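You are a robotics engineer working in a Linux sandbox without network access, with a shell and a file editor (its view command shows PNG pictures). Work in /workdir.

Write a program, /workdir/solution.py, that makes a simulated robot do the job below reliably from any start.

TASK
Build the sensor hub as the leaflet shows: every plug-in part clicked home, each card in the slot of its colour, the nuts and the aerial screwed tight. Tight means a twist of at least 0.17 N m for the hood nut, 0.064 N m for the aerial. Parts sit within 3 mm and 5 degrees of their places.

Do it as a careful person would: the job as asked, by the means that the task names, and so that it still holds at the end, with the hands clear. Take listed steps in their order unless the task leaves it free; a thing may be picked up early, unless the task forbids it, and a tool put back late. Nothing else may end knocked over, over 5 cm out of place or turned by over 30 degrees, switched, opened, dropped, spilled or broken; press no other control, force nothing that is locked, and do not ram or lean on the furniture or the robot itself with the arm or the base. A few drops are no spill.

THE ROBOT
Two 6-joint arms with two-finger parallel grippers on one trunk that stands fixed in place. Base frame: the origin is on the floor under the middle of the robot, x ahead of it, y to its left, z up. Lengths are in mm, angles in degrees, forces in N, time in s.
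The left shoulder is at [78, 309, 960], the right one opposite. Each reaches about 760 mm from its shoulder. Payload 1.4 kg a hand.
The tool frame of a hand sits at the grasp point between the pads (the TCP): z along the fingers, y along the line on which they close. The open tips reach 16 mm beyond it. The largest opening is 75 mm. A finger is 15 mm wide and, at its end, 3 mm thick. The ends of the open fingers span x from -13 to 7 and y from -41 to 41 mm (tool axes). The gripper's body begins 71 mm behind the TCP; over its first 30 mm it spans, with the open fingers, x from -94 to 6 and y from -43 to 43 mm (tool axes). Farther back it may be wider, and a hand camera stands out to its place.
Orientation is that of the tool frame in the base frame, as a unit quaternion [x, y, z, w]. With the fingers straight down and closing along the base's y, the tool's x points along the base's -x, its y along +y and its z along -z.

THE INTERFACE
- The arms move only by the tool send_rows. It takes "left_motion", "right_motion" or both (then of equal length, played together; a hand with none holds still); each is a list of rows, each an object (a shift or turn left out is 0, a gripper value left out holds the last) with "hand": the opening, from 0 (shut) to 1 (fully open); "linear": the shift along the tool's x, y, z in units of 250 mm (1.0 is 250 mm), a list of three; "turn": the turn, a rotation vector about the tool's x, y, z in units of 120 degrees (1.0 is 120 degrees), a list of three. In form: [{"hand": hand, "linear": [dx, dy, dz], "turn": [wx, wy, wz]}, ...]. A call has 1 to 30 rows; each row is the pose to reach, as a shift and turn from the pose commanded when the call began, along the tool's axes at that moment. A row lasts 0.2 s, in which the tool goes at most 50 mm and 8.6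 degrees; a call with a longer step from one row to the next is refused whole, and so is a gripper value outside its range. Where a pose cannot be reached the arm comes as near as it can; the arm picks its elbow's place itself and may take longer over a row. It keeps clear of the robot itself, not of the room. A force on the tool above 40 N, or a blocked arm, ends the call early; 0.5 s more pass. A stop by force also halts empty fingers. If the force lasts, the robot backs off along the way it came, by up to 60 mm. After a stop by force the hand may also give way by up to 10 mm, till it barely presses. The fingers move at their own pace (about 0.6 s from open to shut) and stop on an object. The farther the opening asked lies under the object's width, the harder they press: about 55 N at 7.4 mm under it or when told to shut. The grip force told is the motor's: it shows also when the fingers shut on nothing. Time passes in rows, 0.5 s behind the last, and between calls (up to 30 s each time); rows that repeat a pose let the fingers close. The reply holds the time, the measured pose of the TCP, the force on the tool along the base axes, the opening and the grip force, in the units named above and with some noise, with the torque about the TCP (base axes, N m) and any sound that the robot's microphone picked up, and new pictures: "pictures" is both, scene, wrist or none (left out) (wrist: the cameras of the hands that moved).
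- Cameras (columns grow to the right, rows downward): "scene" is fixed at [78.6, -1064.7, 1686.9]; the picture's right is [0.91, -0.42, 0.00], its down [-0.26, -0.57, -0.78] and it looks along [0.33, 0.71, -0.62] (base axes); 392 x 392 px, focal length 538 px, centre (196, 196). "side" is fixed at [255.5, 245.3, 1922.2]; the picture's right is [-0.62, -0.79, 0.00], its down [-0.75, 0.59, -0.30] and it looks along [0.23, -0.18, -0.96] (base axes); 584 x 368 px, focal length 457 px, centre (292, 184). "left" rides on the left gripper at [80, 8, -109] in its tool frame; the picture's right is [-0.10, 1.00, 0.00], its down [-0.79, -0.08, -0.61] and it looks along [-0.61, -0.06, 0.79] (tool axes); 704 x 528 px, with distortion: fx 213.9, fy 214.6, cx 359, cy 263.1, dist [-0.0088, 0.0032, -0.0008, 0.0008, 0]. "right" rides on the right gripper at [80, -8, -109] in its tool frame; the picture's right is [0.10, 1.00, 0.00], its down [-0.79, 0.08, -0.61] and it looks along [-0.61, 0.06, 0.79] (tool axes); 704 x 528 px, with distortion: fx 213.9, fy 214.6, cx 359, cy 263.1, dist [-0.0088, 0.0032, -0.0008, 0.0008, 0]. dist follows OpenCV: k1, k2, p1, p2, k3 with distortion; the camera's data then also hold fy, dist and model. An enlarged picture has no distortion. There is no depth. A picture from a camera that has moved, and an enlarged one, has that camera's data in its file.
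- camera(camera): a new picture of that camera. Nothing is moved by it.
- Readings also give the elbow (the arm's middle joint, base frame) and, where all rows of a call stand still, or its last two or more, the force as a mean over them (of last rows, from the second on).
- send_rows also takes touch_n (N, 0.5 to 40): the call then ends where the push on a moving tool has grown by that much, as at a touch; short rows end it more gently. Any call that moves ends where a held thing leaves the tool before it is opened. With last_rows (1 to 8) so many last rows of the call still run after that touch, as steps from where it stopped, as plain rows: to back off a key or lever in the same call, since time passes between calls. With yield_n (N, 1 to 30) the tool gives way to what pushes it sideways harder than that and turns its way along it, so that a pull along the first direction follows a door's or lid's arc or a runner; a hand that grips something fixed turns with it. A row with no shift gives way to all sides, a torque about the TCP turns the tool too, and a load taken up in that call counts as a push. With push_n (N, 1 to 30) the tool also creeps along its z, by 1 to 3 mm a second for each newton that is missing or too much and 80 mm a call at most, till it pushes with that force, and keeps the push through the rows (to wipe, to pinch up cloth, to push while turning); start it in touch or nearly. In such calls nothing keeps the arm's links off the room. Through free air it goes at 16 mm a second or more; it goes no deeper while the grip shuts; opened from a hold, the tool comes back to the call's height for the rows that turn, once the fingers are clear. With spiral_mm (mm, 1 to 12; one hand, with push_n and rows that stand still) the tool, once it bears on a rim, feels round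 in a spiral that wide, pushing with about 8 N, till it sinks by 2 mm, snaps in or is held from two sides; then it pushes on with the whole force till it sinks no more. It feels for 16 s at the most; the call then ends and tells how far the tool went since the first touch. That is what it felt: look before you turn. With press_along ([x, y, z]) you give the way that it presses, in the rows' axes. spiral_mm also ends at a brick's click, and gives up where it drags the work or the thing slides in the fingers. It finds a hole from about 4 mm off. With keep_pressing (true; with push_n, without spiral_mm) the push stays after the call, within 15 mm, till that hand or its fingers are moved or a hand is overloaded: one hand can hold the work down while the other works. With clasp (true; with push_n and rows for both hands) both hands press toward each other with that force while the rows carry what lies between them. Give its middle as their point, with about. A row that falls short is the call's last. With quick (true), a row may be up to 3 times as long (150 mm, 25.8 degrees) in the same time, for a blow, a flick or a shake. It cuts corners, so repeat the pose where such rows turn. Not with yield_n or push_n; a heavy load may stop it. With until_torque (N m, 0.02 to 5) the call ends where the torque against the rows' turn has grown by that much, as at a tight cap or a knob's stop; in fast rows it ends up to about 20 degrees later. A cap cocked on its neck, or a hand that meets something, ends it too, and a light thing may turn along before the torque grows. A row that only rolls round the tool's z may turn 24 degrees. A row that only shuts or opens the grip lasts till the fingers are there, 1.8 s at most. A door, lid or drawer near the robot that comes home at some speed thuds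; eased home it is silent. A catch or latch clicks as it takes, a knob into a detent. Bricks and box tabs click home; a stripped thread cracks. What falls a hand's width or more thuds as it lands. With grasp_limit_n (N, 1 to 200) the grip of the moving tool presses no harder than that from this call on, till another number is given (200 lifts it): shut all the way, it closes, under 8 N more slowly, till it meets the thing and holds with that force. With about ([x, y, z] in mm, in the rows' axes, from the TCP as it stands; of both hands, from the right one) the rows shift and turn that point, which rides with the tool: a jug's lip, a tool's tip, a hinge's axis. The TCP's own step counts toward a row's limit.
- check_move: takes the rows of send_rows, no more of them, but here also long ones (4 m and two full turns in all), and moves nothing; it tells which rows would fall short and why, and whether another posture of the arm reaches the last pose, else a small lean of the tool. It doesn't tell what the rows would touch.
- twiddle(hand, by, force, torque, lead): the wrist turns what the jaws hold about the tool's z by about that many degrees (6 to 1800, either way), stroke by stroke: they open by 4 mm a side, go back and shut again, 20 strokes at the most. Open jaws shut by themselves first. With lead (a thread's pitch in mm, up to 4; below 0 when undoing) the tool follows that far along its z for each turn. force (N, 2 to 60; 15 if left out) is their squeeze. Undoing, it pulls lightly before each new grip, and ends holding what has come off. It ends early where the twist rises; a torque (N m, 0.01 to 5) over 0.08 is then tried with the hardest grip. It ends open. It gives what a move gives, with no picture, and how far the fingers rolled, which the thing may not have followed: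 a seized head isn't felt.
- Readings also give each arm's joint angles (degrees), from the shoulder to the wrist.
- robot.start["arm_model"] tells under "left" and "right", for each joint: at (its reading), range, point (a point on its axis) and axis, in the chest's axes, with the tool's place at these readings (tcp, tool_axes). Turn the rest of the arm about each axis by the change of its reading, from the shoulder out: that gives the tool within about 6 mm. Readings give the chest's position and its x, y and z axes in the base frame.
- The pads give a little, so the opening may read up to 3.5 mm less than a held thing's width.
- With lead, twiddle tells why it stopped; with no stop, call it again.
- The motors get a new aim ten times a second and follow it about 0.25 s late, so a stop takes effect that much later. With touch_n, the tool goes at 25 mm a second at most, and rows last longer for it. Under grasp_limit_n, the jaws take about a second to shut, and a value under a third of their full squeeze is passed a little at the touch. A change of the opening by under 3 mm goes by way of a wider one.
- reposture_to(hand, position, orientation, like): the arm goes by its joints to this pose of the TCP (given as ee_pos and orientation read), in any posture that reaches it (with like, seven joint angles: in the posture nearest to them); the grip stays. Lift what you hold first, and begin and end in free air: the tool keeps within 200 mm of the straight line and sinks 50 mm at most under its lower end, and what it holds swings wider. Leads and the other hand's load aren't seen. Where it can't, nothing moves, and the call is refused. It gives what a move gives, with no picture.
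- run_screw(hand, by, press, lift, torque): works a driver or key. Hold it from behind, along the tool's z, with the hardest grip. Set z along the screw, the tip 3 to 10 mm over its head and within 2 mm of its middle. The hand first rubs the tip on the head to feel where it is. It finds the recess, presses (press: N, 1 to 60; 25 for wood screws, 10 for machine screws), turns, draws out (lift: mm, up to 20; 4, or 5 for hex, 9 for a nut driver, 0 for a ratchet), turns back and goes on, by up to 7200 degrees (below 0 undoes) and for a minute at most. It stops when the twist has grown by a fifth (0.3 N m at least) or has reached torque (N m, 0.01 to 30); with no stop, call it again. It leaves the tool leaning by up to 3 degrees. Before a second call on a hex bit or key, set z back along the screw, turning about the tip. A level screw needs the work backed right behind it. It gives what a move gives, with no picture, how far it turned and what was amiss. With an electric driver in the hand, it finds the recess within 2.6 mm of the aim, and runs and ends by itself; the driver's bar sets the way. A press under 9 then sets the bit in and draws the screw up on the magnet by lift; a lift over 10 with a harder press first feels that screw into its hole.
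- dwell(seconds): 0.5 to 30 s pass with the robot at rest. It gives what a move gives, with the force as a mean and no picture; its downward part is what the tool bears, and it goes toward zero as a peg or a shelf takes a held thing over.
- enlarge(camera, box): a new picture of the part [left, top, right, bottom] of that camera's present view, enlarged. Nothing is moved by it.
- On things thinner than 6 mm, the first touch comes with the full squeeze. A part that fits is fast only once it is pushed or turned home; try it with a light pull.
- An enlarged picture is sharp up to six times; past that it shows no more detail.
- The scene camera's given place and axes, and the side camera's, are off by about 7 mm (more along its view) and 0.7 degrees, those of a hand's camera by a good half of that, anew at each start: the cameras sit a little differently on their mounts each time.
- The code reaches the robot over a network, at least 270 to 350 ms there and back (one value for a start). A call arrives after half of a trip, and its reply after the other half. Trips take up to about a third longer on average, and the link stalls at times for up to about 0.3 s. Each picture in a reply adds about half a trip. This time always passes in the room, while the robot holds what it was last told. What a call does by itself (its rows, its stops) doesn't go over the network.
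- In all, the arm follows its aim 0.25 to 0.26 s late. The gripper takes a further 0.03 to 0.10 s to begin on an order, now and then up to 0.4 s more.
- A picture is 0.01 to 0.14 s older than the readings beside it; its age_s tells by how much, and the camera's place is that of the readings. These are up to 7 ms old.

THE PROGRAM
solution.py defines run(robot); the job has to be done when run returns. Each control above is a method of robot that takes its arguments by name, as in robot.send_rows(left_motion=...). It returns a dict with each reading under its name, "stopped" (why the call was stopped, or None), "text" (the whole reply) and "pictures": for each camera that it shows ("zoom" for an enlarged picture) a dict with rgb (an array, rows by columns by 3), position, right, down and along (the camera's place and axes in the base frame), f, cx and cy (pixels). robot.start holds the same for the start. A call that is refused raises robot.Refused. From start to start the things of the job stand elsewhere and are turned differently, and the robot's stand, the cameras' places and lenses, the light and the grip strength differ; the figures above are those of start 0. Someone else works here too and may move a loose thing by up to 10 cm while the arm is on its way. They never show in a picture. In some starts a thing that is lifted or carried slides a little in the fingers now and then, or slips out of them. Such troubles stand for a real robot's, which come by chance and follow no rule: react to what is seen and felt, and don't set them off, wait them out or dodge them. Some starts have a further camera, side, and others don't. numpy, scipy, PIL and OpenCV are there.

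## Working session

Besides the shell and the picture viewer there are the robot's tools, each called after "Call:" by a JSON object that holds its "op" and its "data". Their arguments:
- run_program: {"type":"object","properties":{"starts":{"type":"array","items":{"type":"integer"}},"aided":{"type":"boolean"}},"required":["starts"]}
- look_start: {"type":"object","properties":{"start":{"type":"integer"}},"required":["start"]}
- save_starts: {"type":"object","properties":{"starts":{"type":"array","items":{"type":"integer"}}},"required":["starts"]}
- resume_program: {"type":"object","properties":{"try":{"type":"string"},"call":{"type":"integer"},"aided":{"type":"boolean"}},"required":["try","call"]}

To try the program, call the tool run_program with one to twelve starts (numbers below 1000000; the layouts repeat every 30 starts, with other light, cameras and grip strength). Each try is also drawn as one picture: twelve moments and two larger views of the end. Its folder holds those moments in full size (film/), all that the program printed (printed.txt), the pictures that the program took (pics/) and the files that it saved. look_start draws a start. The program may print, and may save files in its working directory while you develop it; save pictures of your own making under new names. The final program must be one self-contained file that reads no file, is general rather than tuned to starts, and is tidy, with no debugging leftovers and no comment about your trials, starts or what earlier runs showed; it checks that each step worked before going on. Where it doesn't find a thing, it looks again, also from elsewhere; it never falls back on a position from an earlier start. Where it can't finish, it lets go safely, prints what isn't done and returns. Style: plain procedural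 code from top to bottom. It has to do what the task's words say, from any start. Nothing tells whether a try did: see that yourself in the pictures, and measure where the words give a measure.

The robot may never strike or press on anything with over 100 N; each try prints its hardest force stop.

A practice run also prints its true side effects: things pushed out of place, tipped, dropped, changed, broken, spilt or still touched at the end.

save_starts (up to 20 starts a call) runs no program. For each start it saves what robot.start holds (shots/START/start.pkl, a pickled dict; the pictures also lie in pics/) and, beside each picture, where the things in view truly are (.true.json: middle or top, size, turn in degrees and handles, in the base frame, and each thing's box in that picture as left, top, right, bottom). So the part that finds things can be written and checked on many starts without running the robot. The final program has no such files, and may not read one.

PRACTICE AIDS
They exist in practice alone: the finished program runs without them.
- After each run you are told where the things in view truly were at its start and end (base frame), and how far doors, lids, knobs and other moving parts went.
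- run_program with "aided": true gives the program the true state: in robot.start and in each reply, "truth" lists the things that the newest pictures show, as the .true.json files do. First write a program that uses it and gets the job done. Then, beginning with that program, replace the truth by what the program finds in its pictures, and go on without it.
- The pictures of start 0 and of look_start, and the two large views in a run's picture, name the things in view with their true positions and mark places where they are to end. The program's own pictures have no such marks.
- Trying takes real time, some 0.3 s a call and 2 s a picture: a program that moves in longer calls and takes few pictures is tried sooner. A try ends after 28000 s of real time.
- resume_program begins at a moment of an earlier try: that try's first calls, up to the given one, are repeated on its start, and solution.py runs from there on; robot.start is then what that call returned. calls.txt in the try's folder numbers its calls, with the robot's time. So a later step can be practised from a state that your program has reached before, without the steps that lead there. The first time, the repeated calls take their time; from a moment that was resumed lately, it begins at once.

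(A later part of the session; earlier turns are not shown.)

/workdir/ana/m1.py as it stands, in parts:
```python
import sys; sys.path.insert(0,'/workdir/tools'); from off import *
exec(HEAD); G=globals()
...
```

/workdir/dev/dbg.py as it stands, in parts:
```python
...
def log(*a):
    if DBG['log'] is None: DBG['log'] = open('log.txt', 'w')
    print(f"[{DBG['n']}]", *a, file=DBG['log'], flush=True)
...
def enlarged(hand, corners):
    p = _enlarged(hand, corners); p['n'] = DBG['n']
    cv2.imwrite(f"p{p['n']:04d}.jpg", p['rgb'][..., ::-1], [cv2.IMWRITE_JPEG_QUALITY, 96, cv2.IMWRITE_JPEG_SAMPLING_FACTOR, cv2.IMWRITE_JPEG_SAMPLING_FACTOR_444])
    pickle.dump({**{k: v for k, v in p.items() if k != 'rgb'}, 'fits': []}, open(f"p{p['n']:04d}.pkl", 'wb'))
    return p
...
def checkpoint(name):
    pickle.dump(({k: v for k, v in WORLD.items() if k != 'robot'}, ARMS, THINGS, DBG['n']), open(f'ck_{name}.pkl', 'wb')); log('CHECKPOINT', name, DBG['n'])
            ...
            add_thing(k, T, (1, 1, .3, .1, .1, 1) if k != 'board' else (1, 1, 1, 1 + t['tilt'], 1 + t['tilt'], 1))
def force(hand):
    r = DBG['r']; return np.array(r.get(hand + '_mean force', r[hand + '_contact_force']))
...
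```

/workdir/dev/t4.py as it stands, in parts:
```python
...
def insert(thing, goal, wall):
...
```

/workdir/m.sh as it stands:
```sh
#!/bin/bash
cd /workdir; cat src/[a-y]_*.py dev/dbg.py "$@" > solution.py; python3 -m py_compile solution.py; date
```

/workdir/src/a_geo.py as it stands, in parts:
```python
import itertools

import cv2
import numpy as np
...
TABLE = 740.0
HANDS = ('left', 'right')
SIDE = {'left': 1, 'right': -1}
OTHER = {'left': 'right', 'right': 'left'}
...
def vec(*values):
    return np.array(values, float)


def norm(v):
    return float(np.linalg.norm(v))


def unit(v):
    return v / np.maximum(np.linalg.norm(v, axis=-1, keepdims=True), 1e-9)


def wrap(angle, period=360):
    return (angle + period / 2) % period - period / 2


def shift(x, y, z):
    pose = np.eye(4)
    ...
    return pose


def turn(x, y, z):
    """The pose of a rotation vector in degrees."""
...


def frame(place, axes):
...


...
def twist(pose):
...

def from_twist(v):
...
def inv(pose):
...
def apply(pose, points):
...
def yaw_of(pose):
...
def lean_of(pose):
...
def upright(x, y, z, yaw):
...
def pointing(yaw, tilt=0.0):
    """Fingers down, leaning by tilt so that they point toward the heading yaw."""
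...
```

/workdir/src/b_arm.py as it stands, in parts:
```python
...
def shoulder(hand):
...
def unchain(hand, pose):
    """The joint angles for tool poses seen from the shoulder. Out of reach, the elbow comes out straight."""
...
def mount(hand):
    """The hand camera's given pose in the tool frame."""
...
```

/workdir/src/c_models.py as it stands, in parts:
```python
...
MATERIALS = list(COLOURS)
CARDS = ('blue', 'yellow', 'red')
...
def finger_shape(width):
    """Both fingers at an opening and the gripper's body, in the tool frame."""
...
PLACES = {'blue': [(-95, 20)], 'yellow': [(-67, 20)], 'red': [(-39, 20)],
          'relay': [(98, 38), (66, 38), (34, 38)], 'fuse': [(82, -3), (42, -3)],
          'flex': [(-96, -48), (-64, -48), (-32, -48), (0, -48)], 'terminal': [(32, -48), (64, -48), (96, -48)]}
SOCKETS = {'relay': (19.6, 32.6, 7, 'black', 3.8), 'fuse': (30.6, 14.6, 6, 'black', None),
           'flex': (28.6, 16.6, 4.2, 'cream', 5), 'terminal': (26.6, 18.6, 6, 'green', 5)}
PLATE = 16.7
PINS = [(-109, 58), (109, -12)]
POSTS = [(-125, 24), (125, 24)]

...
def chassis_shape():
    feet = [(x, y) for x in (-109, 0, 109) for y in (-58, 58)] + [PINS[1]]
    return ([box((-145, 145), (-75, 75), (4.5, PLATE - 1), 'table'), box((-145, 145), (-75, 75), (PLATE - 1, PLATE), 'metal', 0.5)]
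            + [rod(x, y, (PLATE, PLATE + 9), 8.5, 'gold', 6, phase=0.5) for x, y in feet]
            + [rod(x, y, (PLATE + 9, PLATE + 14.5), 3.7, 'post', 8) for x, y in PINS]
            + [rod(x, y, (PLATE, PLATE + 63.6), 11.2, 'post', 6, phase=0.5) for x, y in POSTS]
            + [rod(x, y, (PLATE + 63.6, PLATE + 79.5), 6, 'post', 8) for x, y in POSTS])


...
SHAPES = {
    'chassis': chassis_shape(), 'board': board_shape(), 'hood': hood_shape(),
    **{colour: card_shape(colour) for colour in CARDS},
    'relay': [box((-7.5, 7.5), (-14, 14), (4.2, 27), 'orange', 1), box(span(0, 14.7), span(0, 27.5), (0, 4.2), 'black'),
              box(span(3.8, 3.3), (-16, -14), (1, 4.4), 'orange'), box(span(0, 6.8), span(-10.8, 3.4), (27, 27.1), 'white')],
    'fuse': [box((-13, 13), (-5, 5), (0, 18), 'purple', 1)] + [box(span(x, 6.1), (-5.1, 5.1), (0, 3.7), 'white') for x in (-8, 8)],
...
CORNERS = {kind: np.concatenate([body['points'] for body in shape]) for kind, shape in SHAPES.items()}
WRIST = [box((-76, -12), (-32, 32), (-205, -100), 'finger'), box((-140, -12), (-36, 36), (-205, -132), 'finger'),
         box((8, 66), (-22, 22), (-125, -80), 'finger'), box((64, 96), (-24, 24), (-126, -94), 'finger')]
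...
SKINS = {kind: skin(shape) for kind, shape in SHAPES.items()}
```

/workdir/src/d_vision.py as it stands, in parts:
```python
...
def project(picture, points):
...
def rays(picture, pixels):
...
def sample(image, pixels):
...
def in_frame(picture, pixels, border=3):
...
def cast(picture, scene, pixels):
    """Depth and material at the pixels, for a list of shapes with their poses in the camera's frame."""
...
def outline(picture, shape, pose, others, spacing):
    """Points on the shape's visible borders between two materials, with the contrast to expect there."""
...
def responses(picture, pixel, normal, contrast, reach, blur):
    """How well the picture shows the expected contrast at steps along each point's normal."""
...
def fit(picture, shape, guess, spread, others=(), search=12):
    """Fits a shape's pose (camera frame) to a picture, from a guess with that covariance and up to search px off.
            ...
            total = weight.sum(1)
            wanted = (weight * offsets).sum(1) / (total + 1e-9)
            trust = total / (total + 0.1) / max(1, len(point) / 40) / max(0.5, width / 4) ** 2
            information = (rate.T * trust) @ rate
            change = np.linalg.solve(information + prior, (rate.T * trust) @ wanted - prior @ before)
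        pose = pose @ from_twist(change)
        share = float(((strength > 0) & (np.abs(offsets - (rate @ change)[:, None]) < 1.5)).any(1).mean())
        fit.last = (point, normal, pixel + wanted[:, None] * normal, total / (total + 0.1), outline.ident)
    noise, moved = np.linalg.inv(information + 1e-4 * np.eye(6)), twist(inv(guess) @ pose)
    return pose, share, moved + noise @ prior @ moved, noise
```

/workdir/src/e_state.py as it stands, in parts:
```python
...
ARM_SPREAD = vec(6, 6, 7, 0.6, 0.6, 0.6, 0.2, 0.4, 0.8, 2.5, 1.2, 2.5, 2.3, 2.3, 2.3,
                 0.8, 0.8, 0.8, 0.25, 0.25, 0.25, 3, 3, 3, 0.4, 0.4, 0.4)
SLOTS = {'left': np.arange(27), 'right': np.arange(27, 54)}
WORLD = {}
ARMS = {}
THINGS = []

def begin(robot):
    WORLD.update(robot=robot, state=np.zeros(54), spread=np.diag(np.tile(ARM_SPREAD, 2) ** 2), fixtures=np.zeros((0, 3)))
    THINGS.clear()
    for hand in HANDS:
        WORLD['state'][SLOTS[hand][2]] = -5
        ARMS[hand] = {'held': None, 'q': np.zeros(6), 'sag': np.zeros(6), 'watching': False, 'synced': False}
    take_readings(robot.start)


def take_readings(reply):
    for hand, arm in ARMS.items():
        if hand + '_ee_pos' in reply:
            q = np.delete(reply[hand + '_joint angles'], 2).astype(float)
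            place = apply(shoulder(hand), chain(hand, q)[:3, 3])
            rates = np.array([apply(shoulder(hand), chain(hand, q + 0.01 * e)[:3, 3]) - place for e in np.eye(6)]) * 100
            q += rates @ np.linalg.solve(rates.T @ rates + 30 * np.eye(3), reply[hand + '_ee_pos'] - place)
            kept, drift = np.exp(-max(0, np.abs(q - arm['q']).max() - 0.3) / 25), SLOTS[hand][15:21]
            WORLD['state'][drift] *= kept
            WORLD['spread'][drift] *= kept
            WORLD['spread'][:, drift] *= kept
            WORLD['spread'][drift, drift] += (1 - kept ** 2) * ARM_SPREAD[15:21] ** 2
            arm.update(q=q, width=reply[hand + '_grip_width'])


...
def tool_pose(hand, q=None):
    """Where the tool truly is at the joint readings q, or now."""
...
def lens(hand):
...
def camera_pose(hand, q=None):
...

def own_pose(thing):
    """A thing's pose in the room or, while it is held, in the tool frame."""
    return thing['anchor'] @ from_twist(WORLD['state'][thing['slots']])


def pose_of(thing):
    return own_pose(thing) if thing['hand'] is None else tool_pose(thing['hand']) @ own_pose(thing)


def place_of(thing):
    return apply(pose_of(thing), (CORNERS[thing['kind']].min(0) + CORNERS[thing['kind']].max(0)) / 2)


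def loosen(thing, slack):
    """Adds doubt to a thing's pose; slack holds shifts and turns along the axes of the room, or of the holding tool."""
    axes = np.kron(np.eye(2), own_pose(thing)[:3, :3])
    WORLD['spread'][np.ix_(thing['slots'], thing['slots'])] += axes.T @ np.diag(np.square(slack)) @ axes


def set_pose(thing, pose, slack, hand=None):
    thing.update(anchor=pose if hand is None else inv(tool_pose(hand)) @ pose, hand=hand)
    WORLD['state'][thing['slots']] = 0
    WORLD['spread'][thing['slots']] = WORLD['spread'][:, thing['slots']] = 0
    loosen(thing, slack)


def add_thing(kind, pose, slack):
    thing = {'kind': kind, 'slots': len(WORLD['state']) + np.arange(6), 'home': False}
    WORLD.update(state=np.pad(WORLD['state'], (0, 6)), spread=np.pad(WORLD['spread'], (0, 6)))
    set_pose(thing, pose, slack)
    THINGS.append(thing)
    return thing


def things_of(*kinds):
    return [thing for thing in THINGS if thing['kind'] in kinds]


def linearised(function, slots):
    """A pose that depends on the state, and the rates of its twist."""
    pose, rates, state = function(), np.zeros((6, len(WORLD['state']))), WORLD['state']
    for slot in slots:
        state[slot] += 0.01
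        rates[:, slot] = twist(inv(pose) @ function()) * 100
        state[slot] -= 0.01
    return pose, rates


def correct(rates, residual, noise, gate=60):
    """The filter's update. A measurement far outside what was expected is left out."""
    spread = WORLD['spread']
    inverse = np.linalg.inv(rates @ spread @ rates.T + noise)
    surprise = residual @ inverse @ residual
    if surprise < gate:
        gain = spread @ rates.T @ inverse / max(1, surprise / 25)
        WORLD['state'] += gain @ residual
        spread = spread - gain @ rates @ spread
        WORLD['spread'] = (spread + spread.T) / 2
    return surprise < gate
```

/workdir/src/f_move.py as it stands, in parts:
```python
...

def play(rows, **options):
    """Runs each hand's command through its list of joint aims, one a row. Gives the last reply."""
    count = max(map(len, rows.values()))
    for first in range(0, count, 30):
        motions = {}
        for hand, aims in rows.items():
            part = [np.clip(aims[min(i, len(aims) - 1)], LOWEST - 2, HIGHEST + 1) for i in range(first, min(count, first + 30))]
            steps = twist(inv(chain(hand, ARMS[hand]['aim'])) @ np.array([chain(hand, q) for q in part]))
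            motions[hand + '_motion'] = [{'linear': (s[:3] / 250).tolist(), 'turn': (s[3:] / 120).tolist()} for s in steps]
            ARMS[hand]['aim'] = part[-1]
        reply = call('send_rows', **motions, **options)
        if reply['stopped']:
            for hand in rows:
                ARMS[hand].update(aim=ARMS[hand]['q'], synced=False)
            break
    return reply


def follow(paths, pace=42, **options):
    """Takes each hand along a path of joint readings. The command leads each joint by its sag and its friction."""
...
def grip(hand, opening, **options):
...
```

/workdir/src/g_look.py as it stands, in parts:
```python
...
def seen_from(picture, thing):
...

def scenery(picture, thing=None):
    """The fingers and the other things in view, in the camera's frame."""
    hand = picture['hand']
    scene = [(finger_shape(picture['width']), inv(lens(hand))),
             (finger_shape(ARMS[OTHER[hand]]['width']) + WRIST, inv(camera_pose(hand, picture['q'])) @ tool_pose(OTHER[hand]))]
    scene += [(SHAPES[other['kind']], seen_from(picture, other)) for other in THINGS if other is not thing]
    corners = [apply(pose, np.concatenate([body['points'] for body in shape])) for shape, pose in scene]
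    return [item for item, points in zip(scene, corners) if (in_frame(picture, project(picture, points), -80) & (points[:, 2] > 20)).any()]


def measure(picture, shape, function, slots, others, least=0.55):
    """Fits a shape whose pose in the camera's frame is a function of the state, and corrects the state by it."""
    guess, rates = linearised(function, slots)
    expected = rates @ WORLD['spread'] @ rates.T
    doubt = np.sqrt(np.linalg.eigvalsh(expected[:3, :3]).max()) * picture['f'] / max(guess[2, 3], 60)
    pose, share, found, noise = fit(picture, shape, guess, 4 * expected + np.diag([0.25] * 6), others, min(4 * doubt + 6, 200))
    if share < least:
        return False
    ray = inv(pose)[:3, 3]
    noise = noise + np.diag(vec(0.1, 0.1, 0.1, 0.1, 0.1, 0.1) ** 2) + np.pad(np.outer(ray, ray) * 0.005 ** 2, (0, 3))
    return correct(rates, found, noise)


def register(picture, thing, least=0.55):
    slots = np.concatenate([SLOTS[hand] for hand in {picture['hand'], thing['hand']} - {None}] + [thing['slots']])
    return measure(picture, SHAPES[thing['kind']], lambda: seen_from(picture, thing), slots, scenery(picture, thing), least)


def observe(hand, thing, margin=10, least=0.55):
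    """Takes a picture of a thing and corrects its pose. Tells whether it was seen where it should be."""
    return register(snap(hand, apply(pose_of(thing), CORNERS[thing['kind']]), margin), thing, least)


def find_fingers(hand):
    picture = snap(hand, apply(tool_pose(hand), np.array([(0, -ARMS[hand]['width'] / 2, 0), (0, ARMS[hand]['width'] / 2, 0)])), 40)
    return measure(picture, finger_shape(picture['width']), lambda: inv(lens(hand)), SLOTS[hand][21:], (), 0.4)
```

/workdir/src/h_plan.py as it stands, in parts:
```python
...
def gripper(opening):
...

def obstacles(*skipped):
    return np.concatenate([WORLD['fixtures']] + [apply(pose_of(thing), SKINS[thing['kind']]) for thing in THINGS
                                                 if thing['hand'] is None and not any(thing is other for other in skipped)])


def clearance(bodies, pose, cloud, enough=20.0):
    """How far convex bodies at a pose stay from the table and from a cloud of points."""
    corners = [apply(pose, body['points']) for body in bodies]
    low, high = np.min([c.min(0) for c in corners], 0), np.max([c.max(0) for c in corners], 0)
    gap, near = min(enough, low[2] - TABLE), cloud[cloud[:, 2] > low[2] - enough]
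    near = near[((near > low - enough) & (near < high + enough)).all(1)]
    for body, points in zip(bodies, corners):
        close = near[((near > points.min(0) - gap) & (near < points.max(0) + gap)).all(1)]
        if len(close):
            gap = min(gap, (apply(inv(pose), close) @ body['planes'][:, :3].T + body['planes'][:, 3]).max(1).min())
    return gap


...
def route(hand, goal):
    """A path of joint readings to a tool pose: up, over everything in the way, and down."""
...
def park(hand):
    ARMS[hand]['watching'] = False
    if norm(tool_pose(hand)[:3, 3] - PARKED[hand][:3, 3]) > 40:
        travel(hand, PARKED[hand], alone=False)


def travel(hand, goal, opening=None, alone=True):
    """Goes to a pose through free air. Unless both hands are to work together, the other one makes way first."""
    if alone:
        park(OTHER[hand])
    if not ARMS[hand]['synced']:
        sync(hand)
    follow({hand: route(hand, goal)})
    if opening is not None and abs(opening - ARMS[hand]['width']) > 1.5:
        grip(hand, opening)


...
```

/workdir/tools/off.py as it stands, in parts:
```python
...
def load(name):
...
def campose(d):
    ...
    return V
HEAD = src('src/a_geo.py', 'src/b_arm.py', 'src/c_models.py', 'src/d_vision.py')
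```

View /workdir/v/a.png

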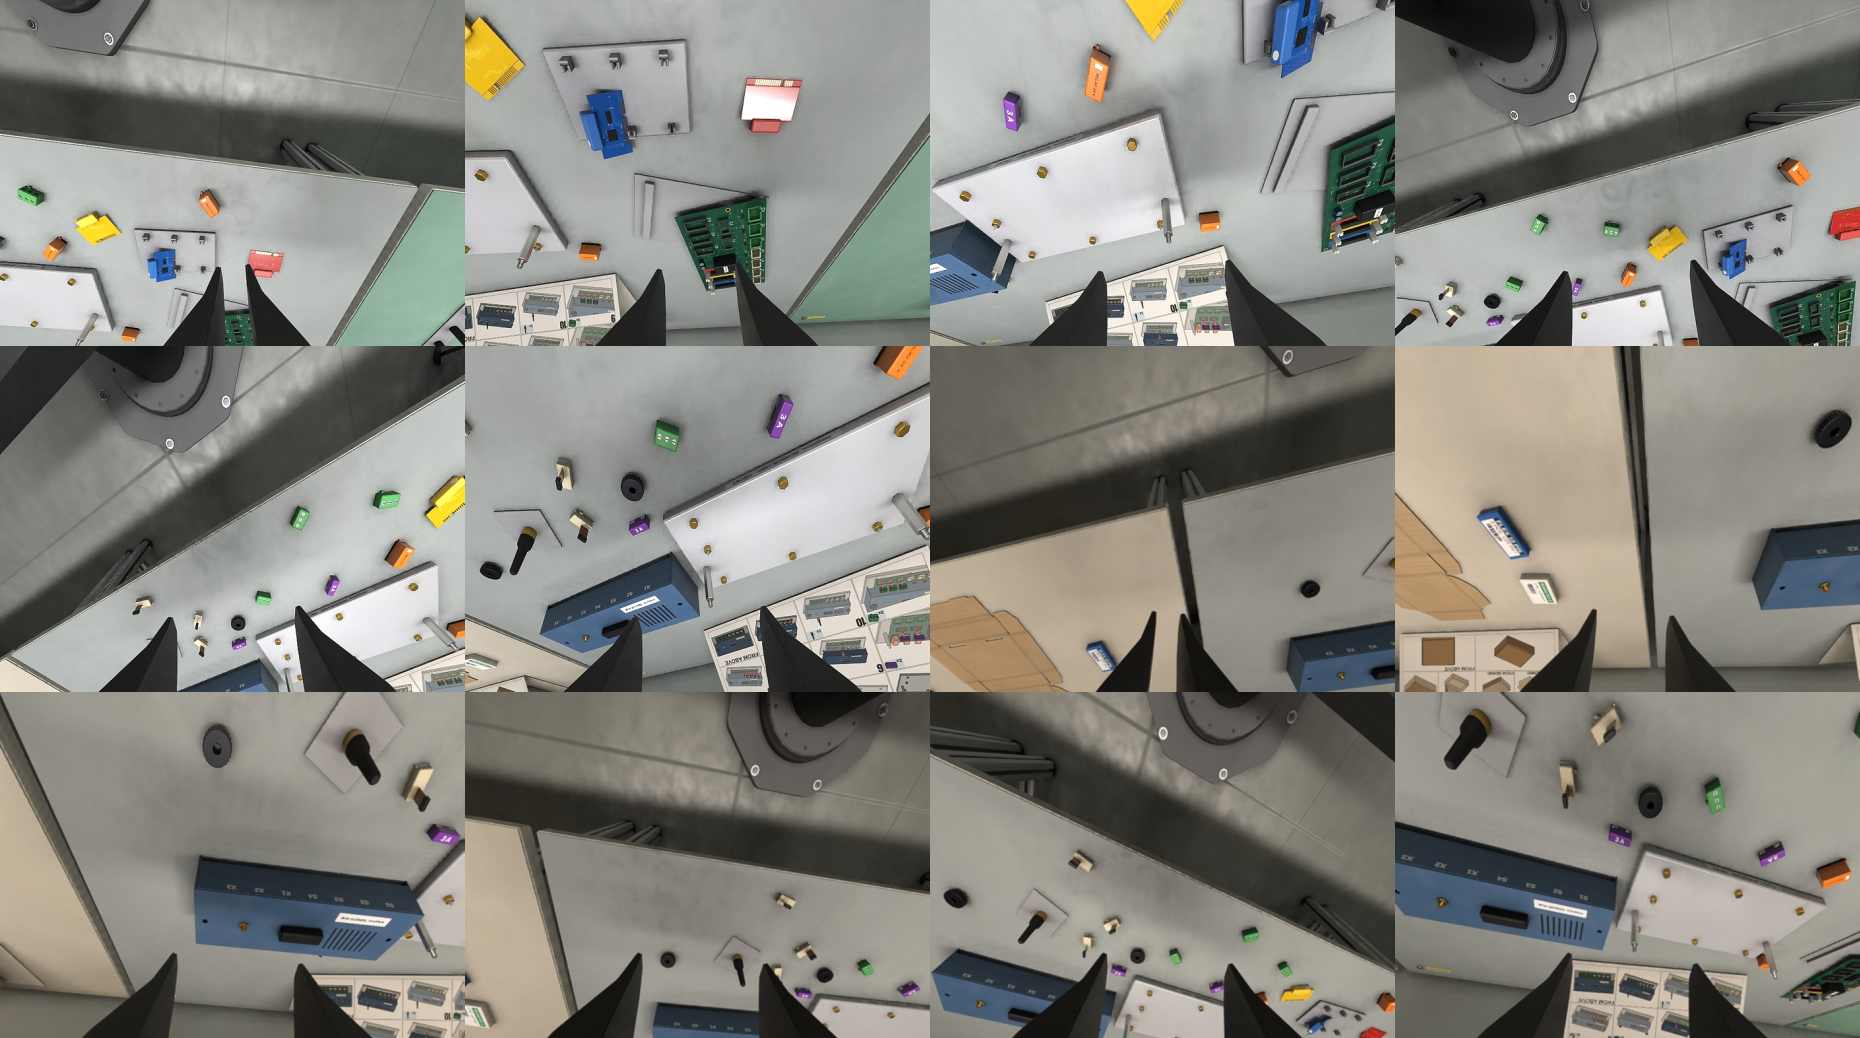

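```bash
cd /workdir && python3 - <<'E'
import re
def sub(f,a,b,n=1):
    s=open(f).read(); assert a in s,(f,a); open(f,'w').write(s.replace(a,b) if n==0 else s.replace(a,b,n))
# --- state: all things exist from the start; home things ride on the chassis
s=open('src/e_state.py').read()
a=s.index('def begin(robot)'); b=s.index('def take_readings')
s=s[:a]+'''def begin(robot):
    kinds = [kind for kind, count in COUNTS.items() for _ in range(count)]
    THINGS[:] = [{'kind': kind, 'slots': 54 + 6 * i + np.arange(6), 'found': False, 'hand': None, 'home': False, 'failed': []}
                 for i, kind in enumerate(kinds)]
    spread = np.concatenate([ARM_SPREAD, ARM_SPREAD, np.zeros(6 * len(kinds))])
    WORLD.update(robot=robot, state=0 * spread, spread=np.diag(spread ** 2), heard=[], views=[])
    for hand in HANDS:
        WORLD['state'][SLOTS[hand][2]] = -5
        ARMS[hand] = {'held': None, 'q': np.zeros(6), 'sag': np.zeros(6), 'synced': False}
    take_readings(robot.start)


'''+s[b:]
s=s.replace('''    take_readings(reply)
    return reply
''','''    take_readings(reply)
    WORLD['heard'] += re.findall(r'snap|pop|crack', ' '.join(re.findall(r'heard:.*', reply['text'])))
    return reply
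''')
a=s.index('def own_pose'); b=s.index('def linearised')
s=s[:a]+'''def own_pose(thing):
    """A thing's pose on its carrier."""
    return thing['anchor'] @ from_twist(WORLD['state'][thing['slots']])


def carrier_of(thing):
    """The pose of what a thing moves with: the hand that holds it, the chassis once it is home, or else the room."""
    return tool_pose(thing['hand']) if thing['hand'] else own_pose(the('chassis')) if thing['home'] else np.eye(4)


def pose_of(thing):
    return carrier_of(thing) @ own_pose(thing)


def place_of(thing):
    return apply(pose_of(thing), MIDDLES[thing['kind']])


def loosen(thing, slack):
    """Adds doubt to a thing's pose; slack holds shifts and turns along the axes of the room."""
    axes = np.kron(np.eye(2), pose_of(thing)[:3, :3])
    WORLD['spread'][np.ix_(thing['slots'], thing['slots'])] += axes.T @ np.diag(np.square(slack)) @ axes


def set_pose(thing, pose, slack, hand=None, home=False):
    thing.update(found=True, hand=hand, home=home)
    thing['anchor'] = inv(carrier_of(thing)) @ pose
    WORLD['state'][thing['slots']] = 0
    WORLD['spread'][thing['slots']] = WORLD['spread'][:, thing['slots']] = 0
    loosen(thing, slack)


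def things_of(*kinds):
    return [thing for thing in THINGS if thing['kind'] in kinds]


def the(kind):
    return things_of(kind)[0]


def known(*skipped):
    return [thing for thing in THINGS if thing['found'] and not any(thing is other for other in skipped)]


'''+s[b:]
open('src/e_state.py','w').write(s)
sub('src/a_geo.py','import itertools\n','import itertools\nimport re\n')
sub('src/c_models.py',"WRIST = [","""MIDDLES = {kind: (points.min(0) + points.max(0)) / 2 for kind, points in CORNERS.items()}
COUNTS = {'chassis': 1, 'board': 1, 'hood': 1, **{kind: len(PLACES[kind]) for kind in PLACES}, 'nut': 2, 'aerial': 1}
WRIST = [""")
sub('src/c_models.py',"    feet = [(x, y) for x in (-109, 0, 109) for y in (-58, 58)] + [PINS[1]]\n","")
sub('src/c_models.py',"for x, y in feet]","for x, y in STANDOFFS]")
sub('src/c_models.py',"POSTS = [(","STANDOFFS = [(x, y) for x in (-109, 0, 109) for y in (-58, 58)] + PINS[1:]\nPOSTS = [(")
sub('src/d_vision.py',"""    noise, moved = np.linalg.inv(information + 1e-4 * np.eye(6)), twist(inv(guess) @ pose)
    return pose, share, moved + noise @ prior @ moved, noise
""","""    noise, moved = np.linalg.inv(information + 1e-4 * np.eye(6)), twist(inv(guess) @ pose)
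    return pose, share, moved + noise @ prior @ moved, noise + (shape_error(pose, point) if share else 0)


def shape_error(pose, points):
    \"\"\"The covariance that small faults of a shape add to a fit: they tell most on a small thing's distance and tilt.\"\"\"
    middle, small = points.mean(0), (33 / max(25, norm(np.ptp(points, axis=0)))) ** 2
    turns = np.hstack([np.cross(middle, np.radians(np.eye(3))), np.eye(3)]) * (0.1 + 3 * small)
    away = np.pad(middle - inv(pose)[:3, 3], (0, 3)) * (0.005 + 0.025 * small)
    return turns.T @ turns + np.outer(away, away) + np.diag(vec(0.15, 0.15, 0.15, 0, 0, 0) ** 2)


def support(picture, shape, pose, others):
    \"\"\"How much speaks for a pose: the outline that the picture shows, less a price for all of it.\"\"\"
    point, normal, contrast = outline(picture, shape, pose, others, 3)
    if len(point) < 12:
        return 0.0
    response = responses(picture, project(picture, apply(pose, point)), normal, contrast, 1.5, 1.0)[1]
    return float((np.clip(response.max(1) / 0.3, 0, 1) - 0.45).sum())
""")
s=open('src/g_look.py').read()
a=s.index('def scenery'); b=s.index('def find_fingers')
s=s[:a]+'''def scenery(picture, thing=None):
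    """The fingers and the other things in view, in the camera's frame."""
    hand = picture['hand']
    scene = [(finger_shape(picture['width']), inv(lens(hand))),
             (gripper(ARMS[OTHER[hand]]['width']), inv(camera_pose(hand, picture['q'])) @ tool_pose(OTHER[hand]))]
    scene += [(SHAPES[other['kind']], seen_from(picture, other)) for other in known(thing)]
    corners = [apply(pose, np.concatenate([body['points'] for body in shape])) for shape, pose in scene]
    size = picture['rgb'].shape[1::-1]
    return [item for item, points in zip(scene, corners) if points[:, 2].max() > 20
            and (project(picture, points).max(0) > 0).all() and (project(picture, points).min(0) < size).all()]


def measure(picture, shape, function, slots, others, least, gate):
    """Fits a shape whose pose in the camera's frame is a function of the state, and corrects the state by it."""
    guess, rates = linearised(function, slots)
    expected = rates @ WORLD['spread'] @ rates.T
    doubt = np.sqrt(np.linalg.eigvalsh(expected[:3, :3]).max()) * picture['f'] / max(guess[2, 3], 60)
    pose, share, found, noise = fit(picture, shape, guess, 4 * expected + np.diag([0.25] * 6), others, min(4 * doubt + 6, 200))
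    return share >= least and correct(rates, found, noise, gate)


def register(picture, thing, least=0.55, gate=50):
    slots = [SLOTS[hand] for hand in {picture['hand'], thing['hand']} - {None}] + [thing['slots']]
    slots = np.concatenate(slots + [the('chassis')['slots']] * thing['home'])
    return measure(picture, SHAPES[thing['kind']], lambda: seen_from(picture, thing), slots, scenery(picture, thing), least, gate)


def observe(hand, thing, margin=10, least=0.55):
    """Takes a picture of a thing and corrects its pose. Tells whether it was seen where it should be."""
    return register(snap(hand, apply(pose_of(thing), CORNERS[thing['kind']]), margin), thing, least)


'''+s[b:].replace("(), 0.4)","(), 0.4, 60)")
open('src/g_look.py','w').write(s)
sub('src/e_state.py',"def correct(rates, residual, noise, gate=60)","def correct(rates, residual, noise, gate)")
s=open('src/h_plan.py').read()
a=s.index('def obstacles'); b=s.index('def clearance')
s=s[:a]+'''def obstacles(*skipped):
    return np.concatenate([np.zeros((0, 3))] + [apply(pose_of(thing), SKINS[thing['kind']]) for thing in known(*skipped) if not thing['hand']])


'''+s[b:].replace("    ARMS[hand]['watching'] = False\n","")
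open('src/h_plan.py','w').write(s)
E
cat > src/i_find.py <<'E'


# ---------------------------------------------------------------- finding the things

# Per material: the range of hue (degrees), of saturation, and of brightness against the table's.
LOOKS = {'pcb': (135, 175, 0.3, 1, 0.1, 3), 'hood': (195, 235, 0.3, 1, 0.1, 3), 'gold': (33, 58, 0.45, 1, 0.35, 3),
         'blue': (200, 235, 0.4, 1, 0.25, 3), 'yellow': (40, 62, 0.4, 1, 0.45, 3), 'red': (-18, 10, 0.25, 1, 0.25, 3),
         'orange': (11, 36, 0.45, 1, 0.35, 3), 'purple': (-105, -60, 0.25, 1, 0.2, 3), 'green': (100, 148, 0.28, 1, 0.25, 3),
         'cream': (25, 70, 0.11, 0.45, 0.55, 3), 'black': (-180, 360, 0, 0.45, 0, 0.6)}
MAIN = {'board': 'pcb', 'hood': 'hood', 'relay': 'orange', 'fuse': 'purple', 'terminal': 'green', 'flex': 'cream',
        'aerial': 'black', 'nut': 'black', **{colour: colour for colour in CARDS}}
WIDE = (152, 0, 566, 310.5)
SURVEY = [(480, 50, 960, -15, 24), (330, 50, 975, -20, 2), (350, 260, 975, -5, -2), (530, 270, 960, -5, 22),
          (500, 470, 960, 10, 20), (350, 490, 975, 15, 1)]
GRID = np.stack(np.meshgrid(np.arange(150, 950, 4.0), np.arange(-800, 800, 4.0), [TABLE], indexing='ij'), -1)[:, :, 0]


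def resting_poses(kind):
    """The ways in which a thing can rest on the table, upright first."""
    turns = [turn(0, 0, 0)]
    if kind in CARDS:
        turns += [turn(0, side * angle, 0) for angle in (81, 62, 40, 100) for side in (-1, 1)] + [turn(180, 0, 0)]
    elif kind in ('nut', 'aerial'):
        turns += [turn(0, 90, 0)]
    elif kind in SOCKETS:
        turns += [turn(0, 90, 0), turn(0, -90, 0), turn(-90, 0, 0), turn(90, 0, 0), turn(180, 0, 0)]
    return [shift(0, 0, TABLE - apply(pose, CORNERS[kind])[:, 2].min()) @ pose @ shift(*-MIDDLES[kind][:2], 0) for pose in turns]


def on_level(picture, pixels, height):
    """Where the rays through the pixels meet a level plane."""
    camera = camera_pose(picture['hand'], picture['q'])
    ray = rays(picture, pixels) @ camera[:3, :3].T
    return camera[:3, 3] + ray * (height - camera[2, 3]) / np.minimum(ray[..., 2:], -0.05)


def pixels_of(picture, points):
    return project(picture, apply(inv(camera_pose(picture['hand'], picture['q'])), points))


def hues(picture):
    """Hue, saturation and brightness, with the table's colour taken as a grey of brightness 1."""
    image = cv2.GaussianBlur(np.asarray(picture['rgb'], np.float32), (0, 0), 0.8)
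    spots = pixels_of(picture, GRID[55:150:2, 90:330:2])
    inside = in_frame(picture, spots)
    table = np.median(sample(image, spots)[inside] if inside.sum() > 20 else image.reshape(-1, 3), 0)
    return cv2.cvtColor(image / table.astype(np.float32), cv2.COLOR_RGB2HSV)


def blobs(colours, material):
    """The convex hulls of the patches that have a material's colour."""
    first, last, pale, deep, dark, light = LOOKS[material]
    hue, saturation, brightness = np.moveaxis(colours, -1, 0)
    mask = ((hue - first) % 360 < last - first) & (saturation >= pale) & (saturation <= deep) & (brightness > dark) & (brightness < light)
    mask = cv2.morphologyEx(mask.astype(np.uint8), cv2.MORPH_OPEN, np.ones((2, 2), np.uint8))
    mask = cv2.morphologyEx(mask, cv2.MORPH_CLOSE, np.ones((3, 3), np.uint8))
    return [cv2.convexHull(c).astype(np.float32)[:, 0] for c in cv2.findContours(mask, cv2.RETR_EXTERNAL, cv2.CHAIN_APPROX_SIMPLE)[0]
            if cv2.contourArea(c) > 12]


def centroid(polygon):
    moments = cv2.moments(polygon)
    return vec(moments['m10'], moments['m01']) / max(moments['m00'], 1e-6)


def stands_free(colours, hull):
    """Whether mostly bare table lies round a patch."""
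    middle = centroid(hull)
    ring = np.concatenate([np.linspace(a, b, int(norm(a - b) / 2) + 1) for a, b in zip(hull, np.roll(hull, 1, 0))])
    _, saturation, brightness = sample(colours, (ring + 6 * unit(ring - middle))[None])[0].T
    return ((saturation < 0.1) & (brightness > 0.6)).mean() > 0.4


def silhouette_poses(picture, kind, hull):
    """The resting poses in which a thing's main colour best covers a patch."""
    points = np.concatenate([body['points'] for body in SHAPES[kind] if MATERIALS[body['material']] == MAIN[kind]])
    view, (height, width) = inv(camera_pose(picture['hand'], picture['q'])), picture['rgb'].shape[:2]
    border, area, options = np.float32([(0, 0), (width, 0), (width, height), (0, height)]), cv2.contourArea(hull), []
    for number, rest in enumerate(resting_poses(kind)):
        rest = shift(0, 0, {'board': 12, 'aerial': 4 * (number == 0)}.get(kind, 0)) @ rest
        level = apply(rest, points)[:, 2].mean()
        target, ranked = on_level(picture, centroid(hull), level), []
        for yaw in range(0, 1 if kind in ('nut', 'aerial') and number == 0 else 360, 12):
            pose = upright(*target[:2], 0, yaw) @ rest
            for _ in range(3):
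                drawn = cv2.convexHull(project(picture, apply(view @ pose, points)).astype(np.float32))
                shown, part = cv2.intersectConvexConvex(drawn, border)
                if shown < 0.6 * cv2.contourArea(drawn) or not 0.3 < shown / area < 3:
                    break
                pose = shift(*target - on_level(picture, centroid(part), level)) @ pose
            else:
                common = cv2.intersectConvexConvex(part, hull)[0]
                ranked.append((common / (area + shown - common), yaw, pose))
            if not ranked and not 0.15 < shown / area < 6:
                break
        for overlap, yaw, pose in ranked:
            if all(overlap >= other[0] for other in ranked if abs(wrap(other[1] - yaw)) < 30):
                options.append((overlap + 0.15 * (number == 0 and kind not in CARDS), overlap, pose))
    return [pose for _, overlap, pose in sorted(options, key=lambda option: -option[0])[:10] if overlap > 0.55]


def standoff_poses(picture, colours):
    """The chassis's poses that put most of its brass standoffs on brass-coloured spots."""
    spots = np.array([on_level(picture, centroid(hull), TABLE + PLATE + 5)[:2] @ (1, 1j) for hull in blobs(colours, 'gold')
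                      if cv2.contourArea(hull) < 500])
    pattern, options = np.array(STANDOFFS) @ (1, 1j), []
    for (a, b), (c, d) in itertools.product(itertools.combinations(spots, 2), itertools.permutations(pattern, 2)):
        if abs(c - d) > 100 and abs(abs(a - b) / abs(c - d) - 1) < 0.12:
            rate = (b - a) / (d - c)
            misses = np.abs((a + rate * (pattern - c))[:, None] - spots).min(1)
            middle = a - rate * c
            options.append((np.clip(misses, 0, 12).sum(), upright(middle.real, middle.imag, TABLE, np.degrees(np.angle(rate)))))
    best = [pose for miss, pose in sorted(options, key=lambda option: option[0])[:1] if miss < 42]
    return best + [pose @ turn(0, 0, 180) for pose in best]


def looseness(kind):
    """How far a thing that rests somewhere may be from one of its resting poses."""
    return vec(10, 10, 6, 10, 10, 10) if kind in CARDS + ('board',) else vec(10, 10, 2, 2, 2, 10) if kind == 'aerial' \
        else vec(10, 10, 0.4, 0.3, 0.3, 10)


def recognise(picture, thing, poses):
    """Fits a thing to a picture from each of the poses, and adopts the best fit if it is a good one."""
    kind, view, others, fits = thing['kind'], inv(camera_pose(picture['hand'], picture['q'])), scenery(picture, thing), []
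    for pose in poses:
        axes = np.kron(np.eye(2), pose[:3, :3])
        spread = axes.T @ np.diag(np.maximum(looseness(kind), (0, 0, 4, 2, 2, 0)) ** 2) @ axes
        found, share, _, _ = fit(picture, SHAPES[kind], view @ pose, spread, others, 8 * picture['f'] / (view @ pose)[2, 3])
        fits.append((support(picture, SHAPES[kind], found, others) * (share > 0.65), inv(view) @ found, pose))
    score, found, rest = max(fits, key=lambda option: option[0])
    if score > 8:
        if kind not in CARDS + ('board',):
            middle = apply(rest, MIDDLES[kind])
            place = on_level(picture, pixels_of(picture, apply(found, MIDDLES[kind])), middle[2])
            found = upright(*place, yaw_of(found @ inv(rest))) @ shift(*-middle) @ rest
        set_pose(thing, found, looseness(kind) * (3, 3, 1, 1, 1, 1))
        thing['found'] = register(picture, thing, 0.65, 30)
    return score > 8 and thing['found']


def corners_of(thing):
    return apply(pose_of(thing), CORNERS[thing['kind']])


def discover(hand):
    """Looks over what the hand's camera sees, and takes a closer look at whatever may be a missing thing."""
    picture = enlarged(hand, WIDE)
    colours = hues(picture)
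    for thing in known():
        if thing['kind'] in ('chassis', 'board', 'hood') and in_frame(picture, pixels_of(picture, corners_of(thing))).mean() > 0.7:
            register(picture, thing, 0.65, 30)
    if not the('chassis')['found'] and (poses := standoff_poses(picture, colours)):
        recognise(picture, the('chassis'), poses)
    for kind, material in MAIN.items():
        for hull in blobs(colours, material):
            missing = [thing for thing in things_of(kind) if not thing['found']]
            place = on_level(picture, centroid(hull), TABLE + MIDDLES[kind][2])
            if (not missing or place[0] > 950 or np.isfinite(cast(picture, scenery(picture), centroid(hull)[None])[0][0])
                    or any(norm((place_of(other) - place)[:2]) < 16 for other in known())):
                continue
            big = kind in ('board', 'hood')
            if (big or stands_free(colours, hull) and in_frame(picture, hull).all()) and (poses := silhouette_poses(picture, kind, hull)):
                recognise(picture if big else snap(hand, apply(poses[0], CORNERS[kind]), 15), missing[0], poses)
    return picture


def map_table(pictures):
    """For each cell of the grid, how far the bare top of the bench reaches round it, were all loose things taken away."""
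    bare, busy = np.zeros((2,) + GRID.shape[:2])
    for picture in pictures:
        colours, pixels = hues(picture), pixels_of(picture, GRID)
        light = cv2.GaussianBlur(np.log(colours[..., 2] + 0.05), (0, 0), 0.8)
        edges = cv2.morphologyEx(light, cv2.MORPH_GRADIENT, np.ones((3, 3), np.uint8))
        odd = cv2.dilate(((edges > 0.09) | (colours[..., 1] > 0.15) | (colours[..., 2] < 0.5)).astype(np.uint8), np.ones((3, 3), np.uint8))
        hidden = np.zeros(odd.shape, np.uint8)
        for shape, pose in scenery(picture):
            for body in shape:
                corners = apply(pose, body['points'])
                if corners[:, 2].min() > 5:
                    cv2.fillConvexPoly(hidden, cv2.convexHull(project(picture, corners).astype(np.int32)), 1)
        seen = in_frame(picture, pixels) & (sample(cv2.dilate(hidden, np.ones((19, 19), np.uint8)), pixels) == 0)
        bare += seen & (sample(odd, pixels) == 0)
        busy += seen & (sample(odd, pixels) > 0)
    under = np.any([footprint_gap(thing['kind'], pose_of(thing), GRID) < 14 for thing in known()
                    if thing['kind'] not in ('board', 'aerial')], 0)
    free = (bare > 1.5 * busy) | (under & (busy == 0))
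    free &= (footprint_gap('board', pose_of(the('board')), GRID) > 15) & (footprint_gap('aerial', pose_of(the('aerial')), GRID) > 30)
    labels = cv2.connectedComponents(cv2.erode(free.astype(np.uint8), np.ones((3, 3), np.uint8)), connectivity=4)[1]
    bench = labels == np.bincount(labels[(footprint_gap('chassis', pose_of(the('chassis')), GRID) < 100) & (labels > 0)]).argmax()
    WORLD['room'] = (cv2.distanceTransform(bench.astype(np.uint8), cv2.DIST_L2, 5) + bench) * 4


def footprint_gap(kind, pose, points):
    """How far points lie, seen from above, outside a thing at a pose."""
    edges = ConvexHull(apply(pose, CORNERS[kind])[:, :2]).equations
    return (points[..., :2] @ edges[:, :2].T + edges[:, 2]).max(-1)


def room_at(points):
    cells = np.rint((points[..., :2] - GRID[0, 0, :2]) / 4).astype(int)
    return WORLD['room'][np.clip(cells[..., 0], 0, len(GRID) - 1), np.clip(cells[..., 1], 0, GRID.shape[1] - 1)]
E
cat > ana/find1.py <<'E'
import sys,time; sys.path.insert(0,'/workdir/tools'); from off import *
exec(src(*sorted(f[9:] for f in glob.glob('/workdir/src/[a-i]_*.py')))); G=globals()
st=int(sys.argv[1]); class_=type('R',(),{})
rob=class_(); rob.start=pickle.load(open(f'/workdir/shots/{st}/start.pkl','rb')); begin(rob)
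def enlarged(hand,c): return CUR
def snap(hand,p,m): print('   zoom',p.mean(0).round()); return CUR
pics=[]
for hand in HANDS:
    for i in (5,4,3,2,1,0):
        d=load(f'/workdir/runs/010_start{st}/sv_{hand}{i}'); take_readings(d['r'])
        d.update(hand=hand,q=unchain(hand,inv(shoulder(hand))@campose(d)@inv(mount(hand))),width=ARMS[hand]['width']); CUR=d
        before=[t['found'] for t in THINGS]; t=time.time(); discover(hand); pics.append(d)
        print(hand,i,'%.1fs'%(time.time()-t),[x['kind'] for x,b in zip(THINGS,before) if x['found'] and not b])
print('missing',[t['kind'] for t in THINGS if not t['found']])
for t in known(): print(t['kind'],place_of(t).round(),round(yaw_of(pose_of(t))),round(lean_of(pose_of(t))),end=' | ')
map_table(pics); im=np.repeat(np.clip(WORLD['room']*6+(WORLD['room']>0)*60,0,255).astype('u1')[...,None],3,2); im=cv2.resize(im,None,fx=2,fy=2,interpolation=0)
for t in known(): cv2.polylines(im,[cv2.convexHull(((corners_of(t)[:,:2]-GRID[0,0,:2])/2)[:,::-1].astype('i4'))],True,(255,0,0))
out(f'map{st}',im[::-1,::-1])
E
export OMP_NUM_THREADS=1 OPENBLAS_NUM_THREADS=1; python3 ana/find1.py 14 | grep -v zoom; cat shots/14/pics/000_scene.true.json | cut -c1-300
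```

```text
left 5 8.1s ['chassis', 'hood', 'fuse', 'fuse', 'flex', 'flex', 'terminal', 'nut', 'nut']
left 4 4.7s ['relay', 'flex', 'terminal', 'terminal']
left 3 6.1s ['board', 'blue', 'relay']
left 2 4.5s ['relay']
left 1 5.2s []
left 0 4.8s ['yellow', 'red']
right 5 2.7s []
right 4 2.3s []
right 3 1.6s []
right 2 4.2s []
right 1 0.6s []
right 0 0.5s []
missing ['flex', 'aerial']
chassis [603. 138. 790.] -89 0 | board [705. 555. 765.] -165 5 | hood [ 642. -163.  780.] -88 0 | blue [494. 400. 759.] -88 61 | yellow [448. 297. 733.] 29 80 | red [477. 567. 748.] 180 82 | relay [484. 236. 754.] -129 0 | relay [384. 470. 754.] -52 0 | relay [682. 320. 754.] 173 0 | fuse [529. -42. 749.] 52 180 | fuse [492. 141. 749.] -47 180 | flex [ 494. -105.  759.] -162 0 | flex [445. -80. 759.] -41 0 | flex [ 376. -139.  759.] 75 0 | terminal [461.  37. 749.] 49 0 | terminal [374. 129. 749.] 132 0 | terminal [408. 227. 749.] 68 0 | nut [ 497. -295.  745.] 5 0 | nut [489. -22. 745.] -23 0 | 
{"time_s": 0.0, "things": [{"name": "hub chassis", "centre": [600.0, 130.0, 786.0], "size": [290.0, 150.0, 93.0], "yaw": -89.0, "tilt": 0, "foot_top_z": [740.0, 833.0], "box": [202, 134, 274, 238]}, {"name": "main board", "centre": [704.0, 548.0, 764.0], "size": [230.0, 130.0, 26.0], "yaw": -165.0, 
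```

```bash
cd /workdir && cat > tools/ed.py <<'E'
def sub(f,a,b,n=1):
    f='/workdir/'+f; s=open(f).read(); assert a in s,(f,a); open(f,'w').write(s.replace(a,b) if n==0 else s.replace(a,b,n))
def cut(f,a,b,new):
    """replaces from a up to (not including) b; b None = end of file"""
    f='/workdir/'+f; s=open(f).read(); i=s.index(a); j=len(s) if b is None else s.index(b,i+1); open(f,'w').write(s[:i]+new+s[j:])
E
python3 - <<'E'
import sys; sys.path.insert(0,'/workdir/tools'); from ed import *
sub('src/i_find.py',"fits.append((support(picture, SHAPES[kind], found, others) * (share > 0.65), inv(view) @ found, pose))",
 "likely = 1 if kind in CARDS or lean_of(pose) < 1 else 0.7\n        fits.append((support(picture, SHAPES[kind], found, others) * likely * (share > 0.65), inv(view) @ found, pose))")
sub('src/f_move.py','def play(rows, **options):','def play(rows, opening=None, **options):')
sub('src/f_move.py',"            ARMS[hand]['aim'] = part[-1]\n","            if opening is not None:\n                motions[hand + '_motion'][0]['hand'] = float(np.clip(opening / 75, 0, 1))\n            ARMS[hand]['aim'] = part[-1]\n")
sub('src/h_plan.py',"""    follow({hand: route(hand, goal)})
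    if opening is not None and abs(opening - ARMS[hand]['width']) > 1.5:
        grip(hand, opening)
""","""    follow({hand: route(hand, goal)}, opening=opening)
""")
open('/workdir/src/i_find.py','a').write('''

def survey(done):
    """Looks over the bench from one place after another, until done() holds. Gives the pictures."""
    pictures = []
    for hand, side in SIDE.items():
        for number, (x, y, z, yaw, tilt) in enumerate(SURVEY):
            if ARMS[hand]['held'] is None and not done():
                travel(hand, shift(x, side * y, z) @ pointing(side * yaw, tilt), 25 if number == 2 else 75)
                if number in (1, 2):
                    find_fingers(hand)
                pictures.append(discover(hand))
    return pictures
''')
cut('dev/dbg.py','KINDS =','def force','''_recognise = recognise
def recognise(picture, thing, poses):
    t = time.process_time(); ok = _recognise(picture, thing, poses)
    log(f"  recog p{picture.get('n')} {thing['kind']} {len(poses)} {'YES' if ok else 'no'}", *([place_of(thing).round(), round(yaw_of(pose_of(thing))), round(lean_of(pose_of(thing)))] if ok else [poses[0][:3, 3].round()]), f'{time.process_time() - t:.1f}s')
    name = f"p{picture.get('n', 0):04d}.pkl"; d = pickle.load(open(name, 'rb'))
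    d.setdefault('recog', []).append(dict(kind=thing['kind'], poses=poses, ok=ok, camera=camera_pose(picture['hand'], picture['q']))); pickle.dump(d, open(name, 'wb'))
    return ok
''')
sub('dev/dbg.py',"def correct(rates, residual, noise, gate=60)","def correct(rates, residual, noise, gate)")
sub('dev/dbg.py',"'fits': []}","'fits': [], 'arms': {h: (ARMS[h]['q'], ARMS[h]['width']) for h in HANDS}}")
E
cat > dev/t5.py <<'E'
def main(robot):
    begin(robot); log(os.getcwd()); pictures = survey(lambda: False)
    print('missing', [t['kind'] for t in THINGS if not t['found']], 'cpu', time.process_time())
    map_table(pictures); checkpoint('survey')
E
./m.sh dev/t5.py
```

```text
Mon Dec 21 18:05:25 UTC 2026
```

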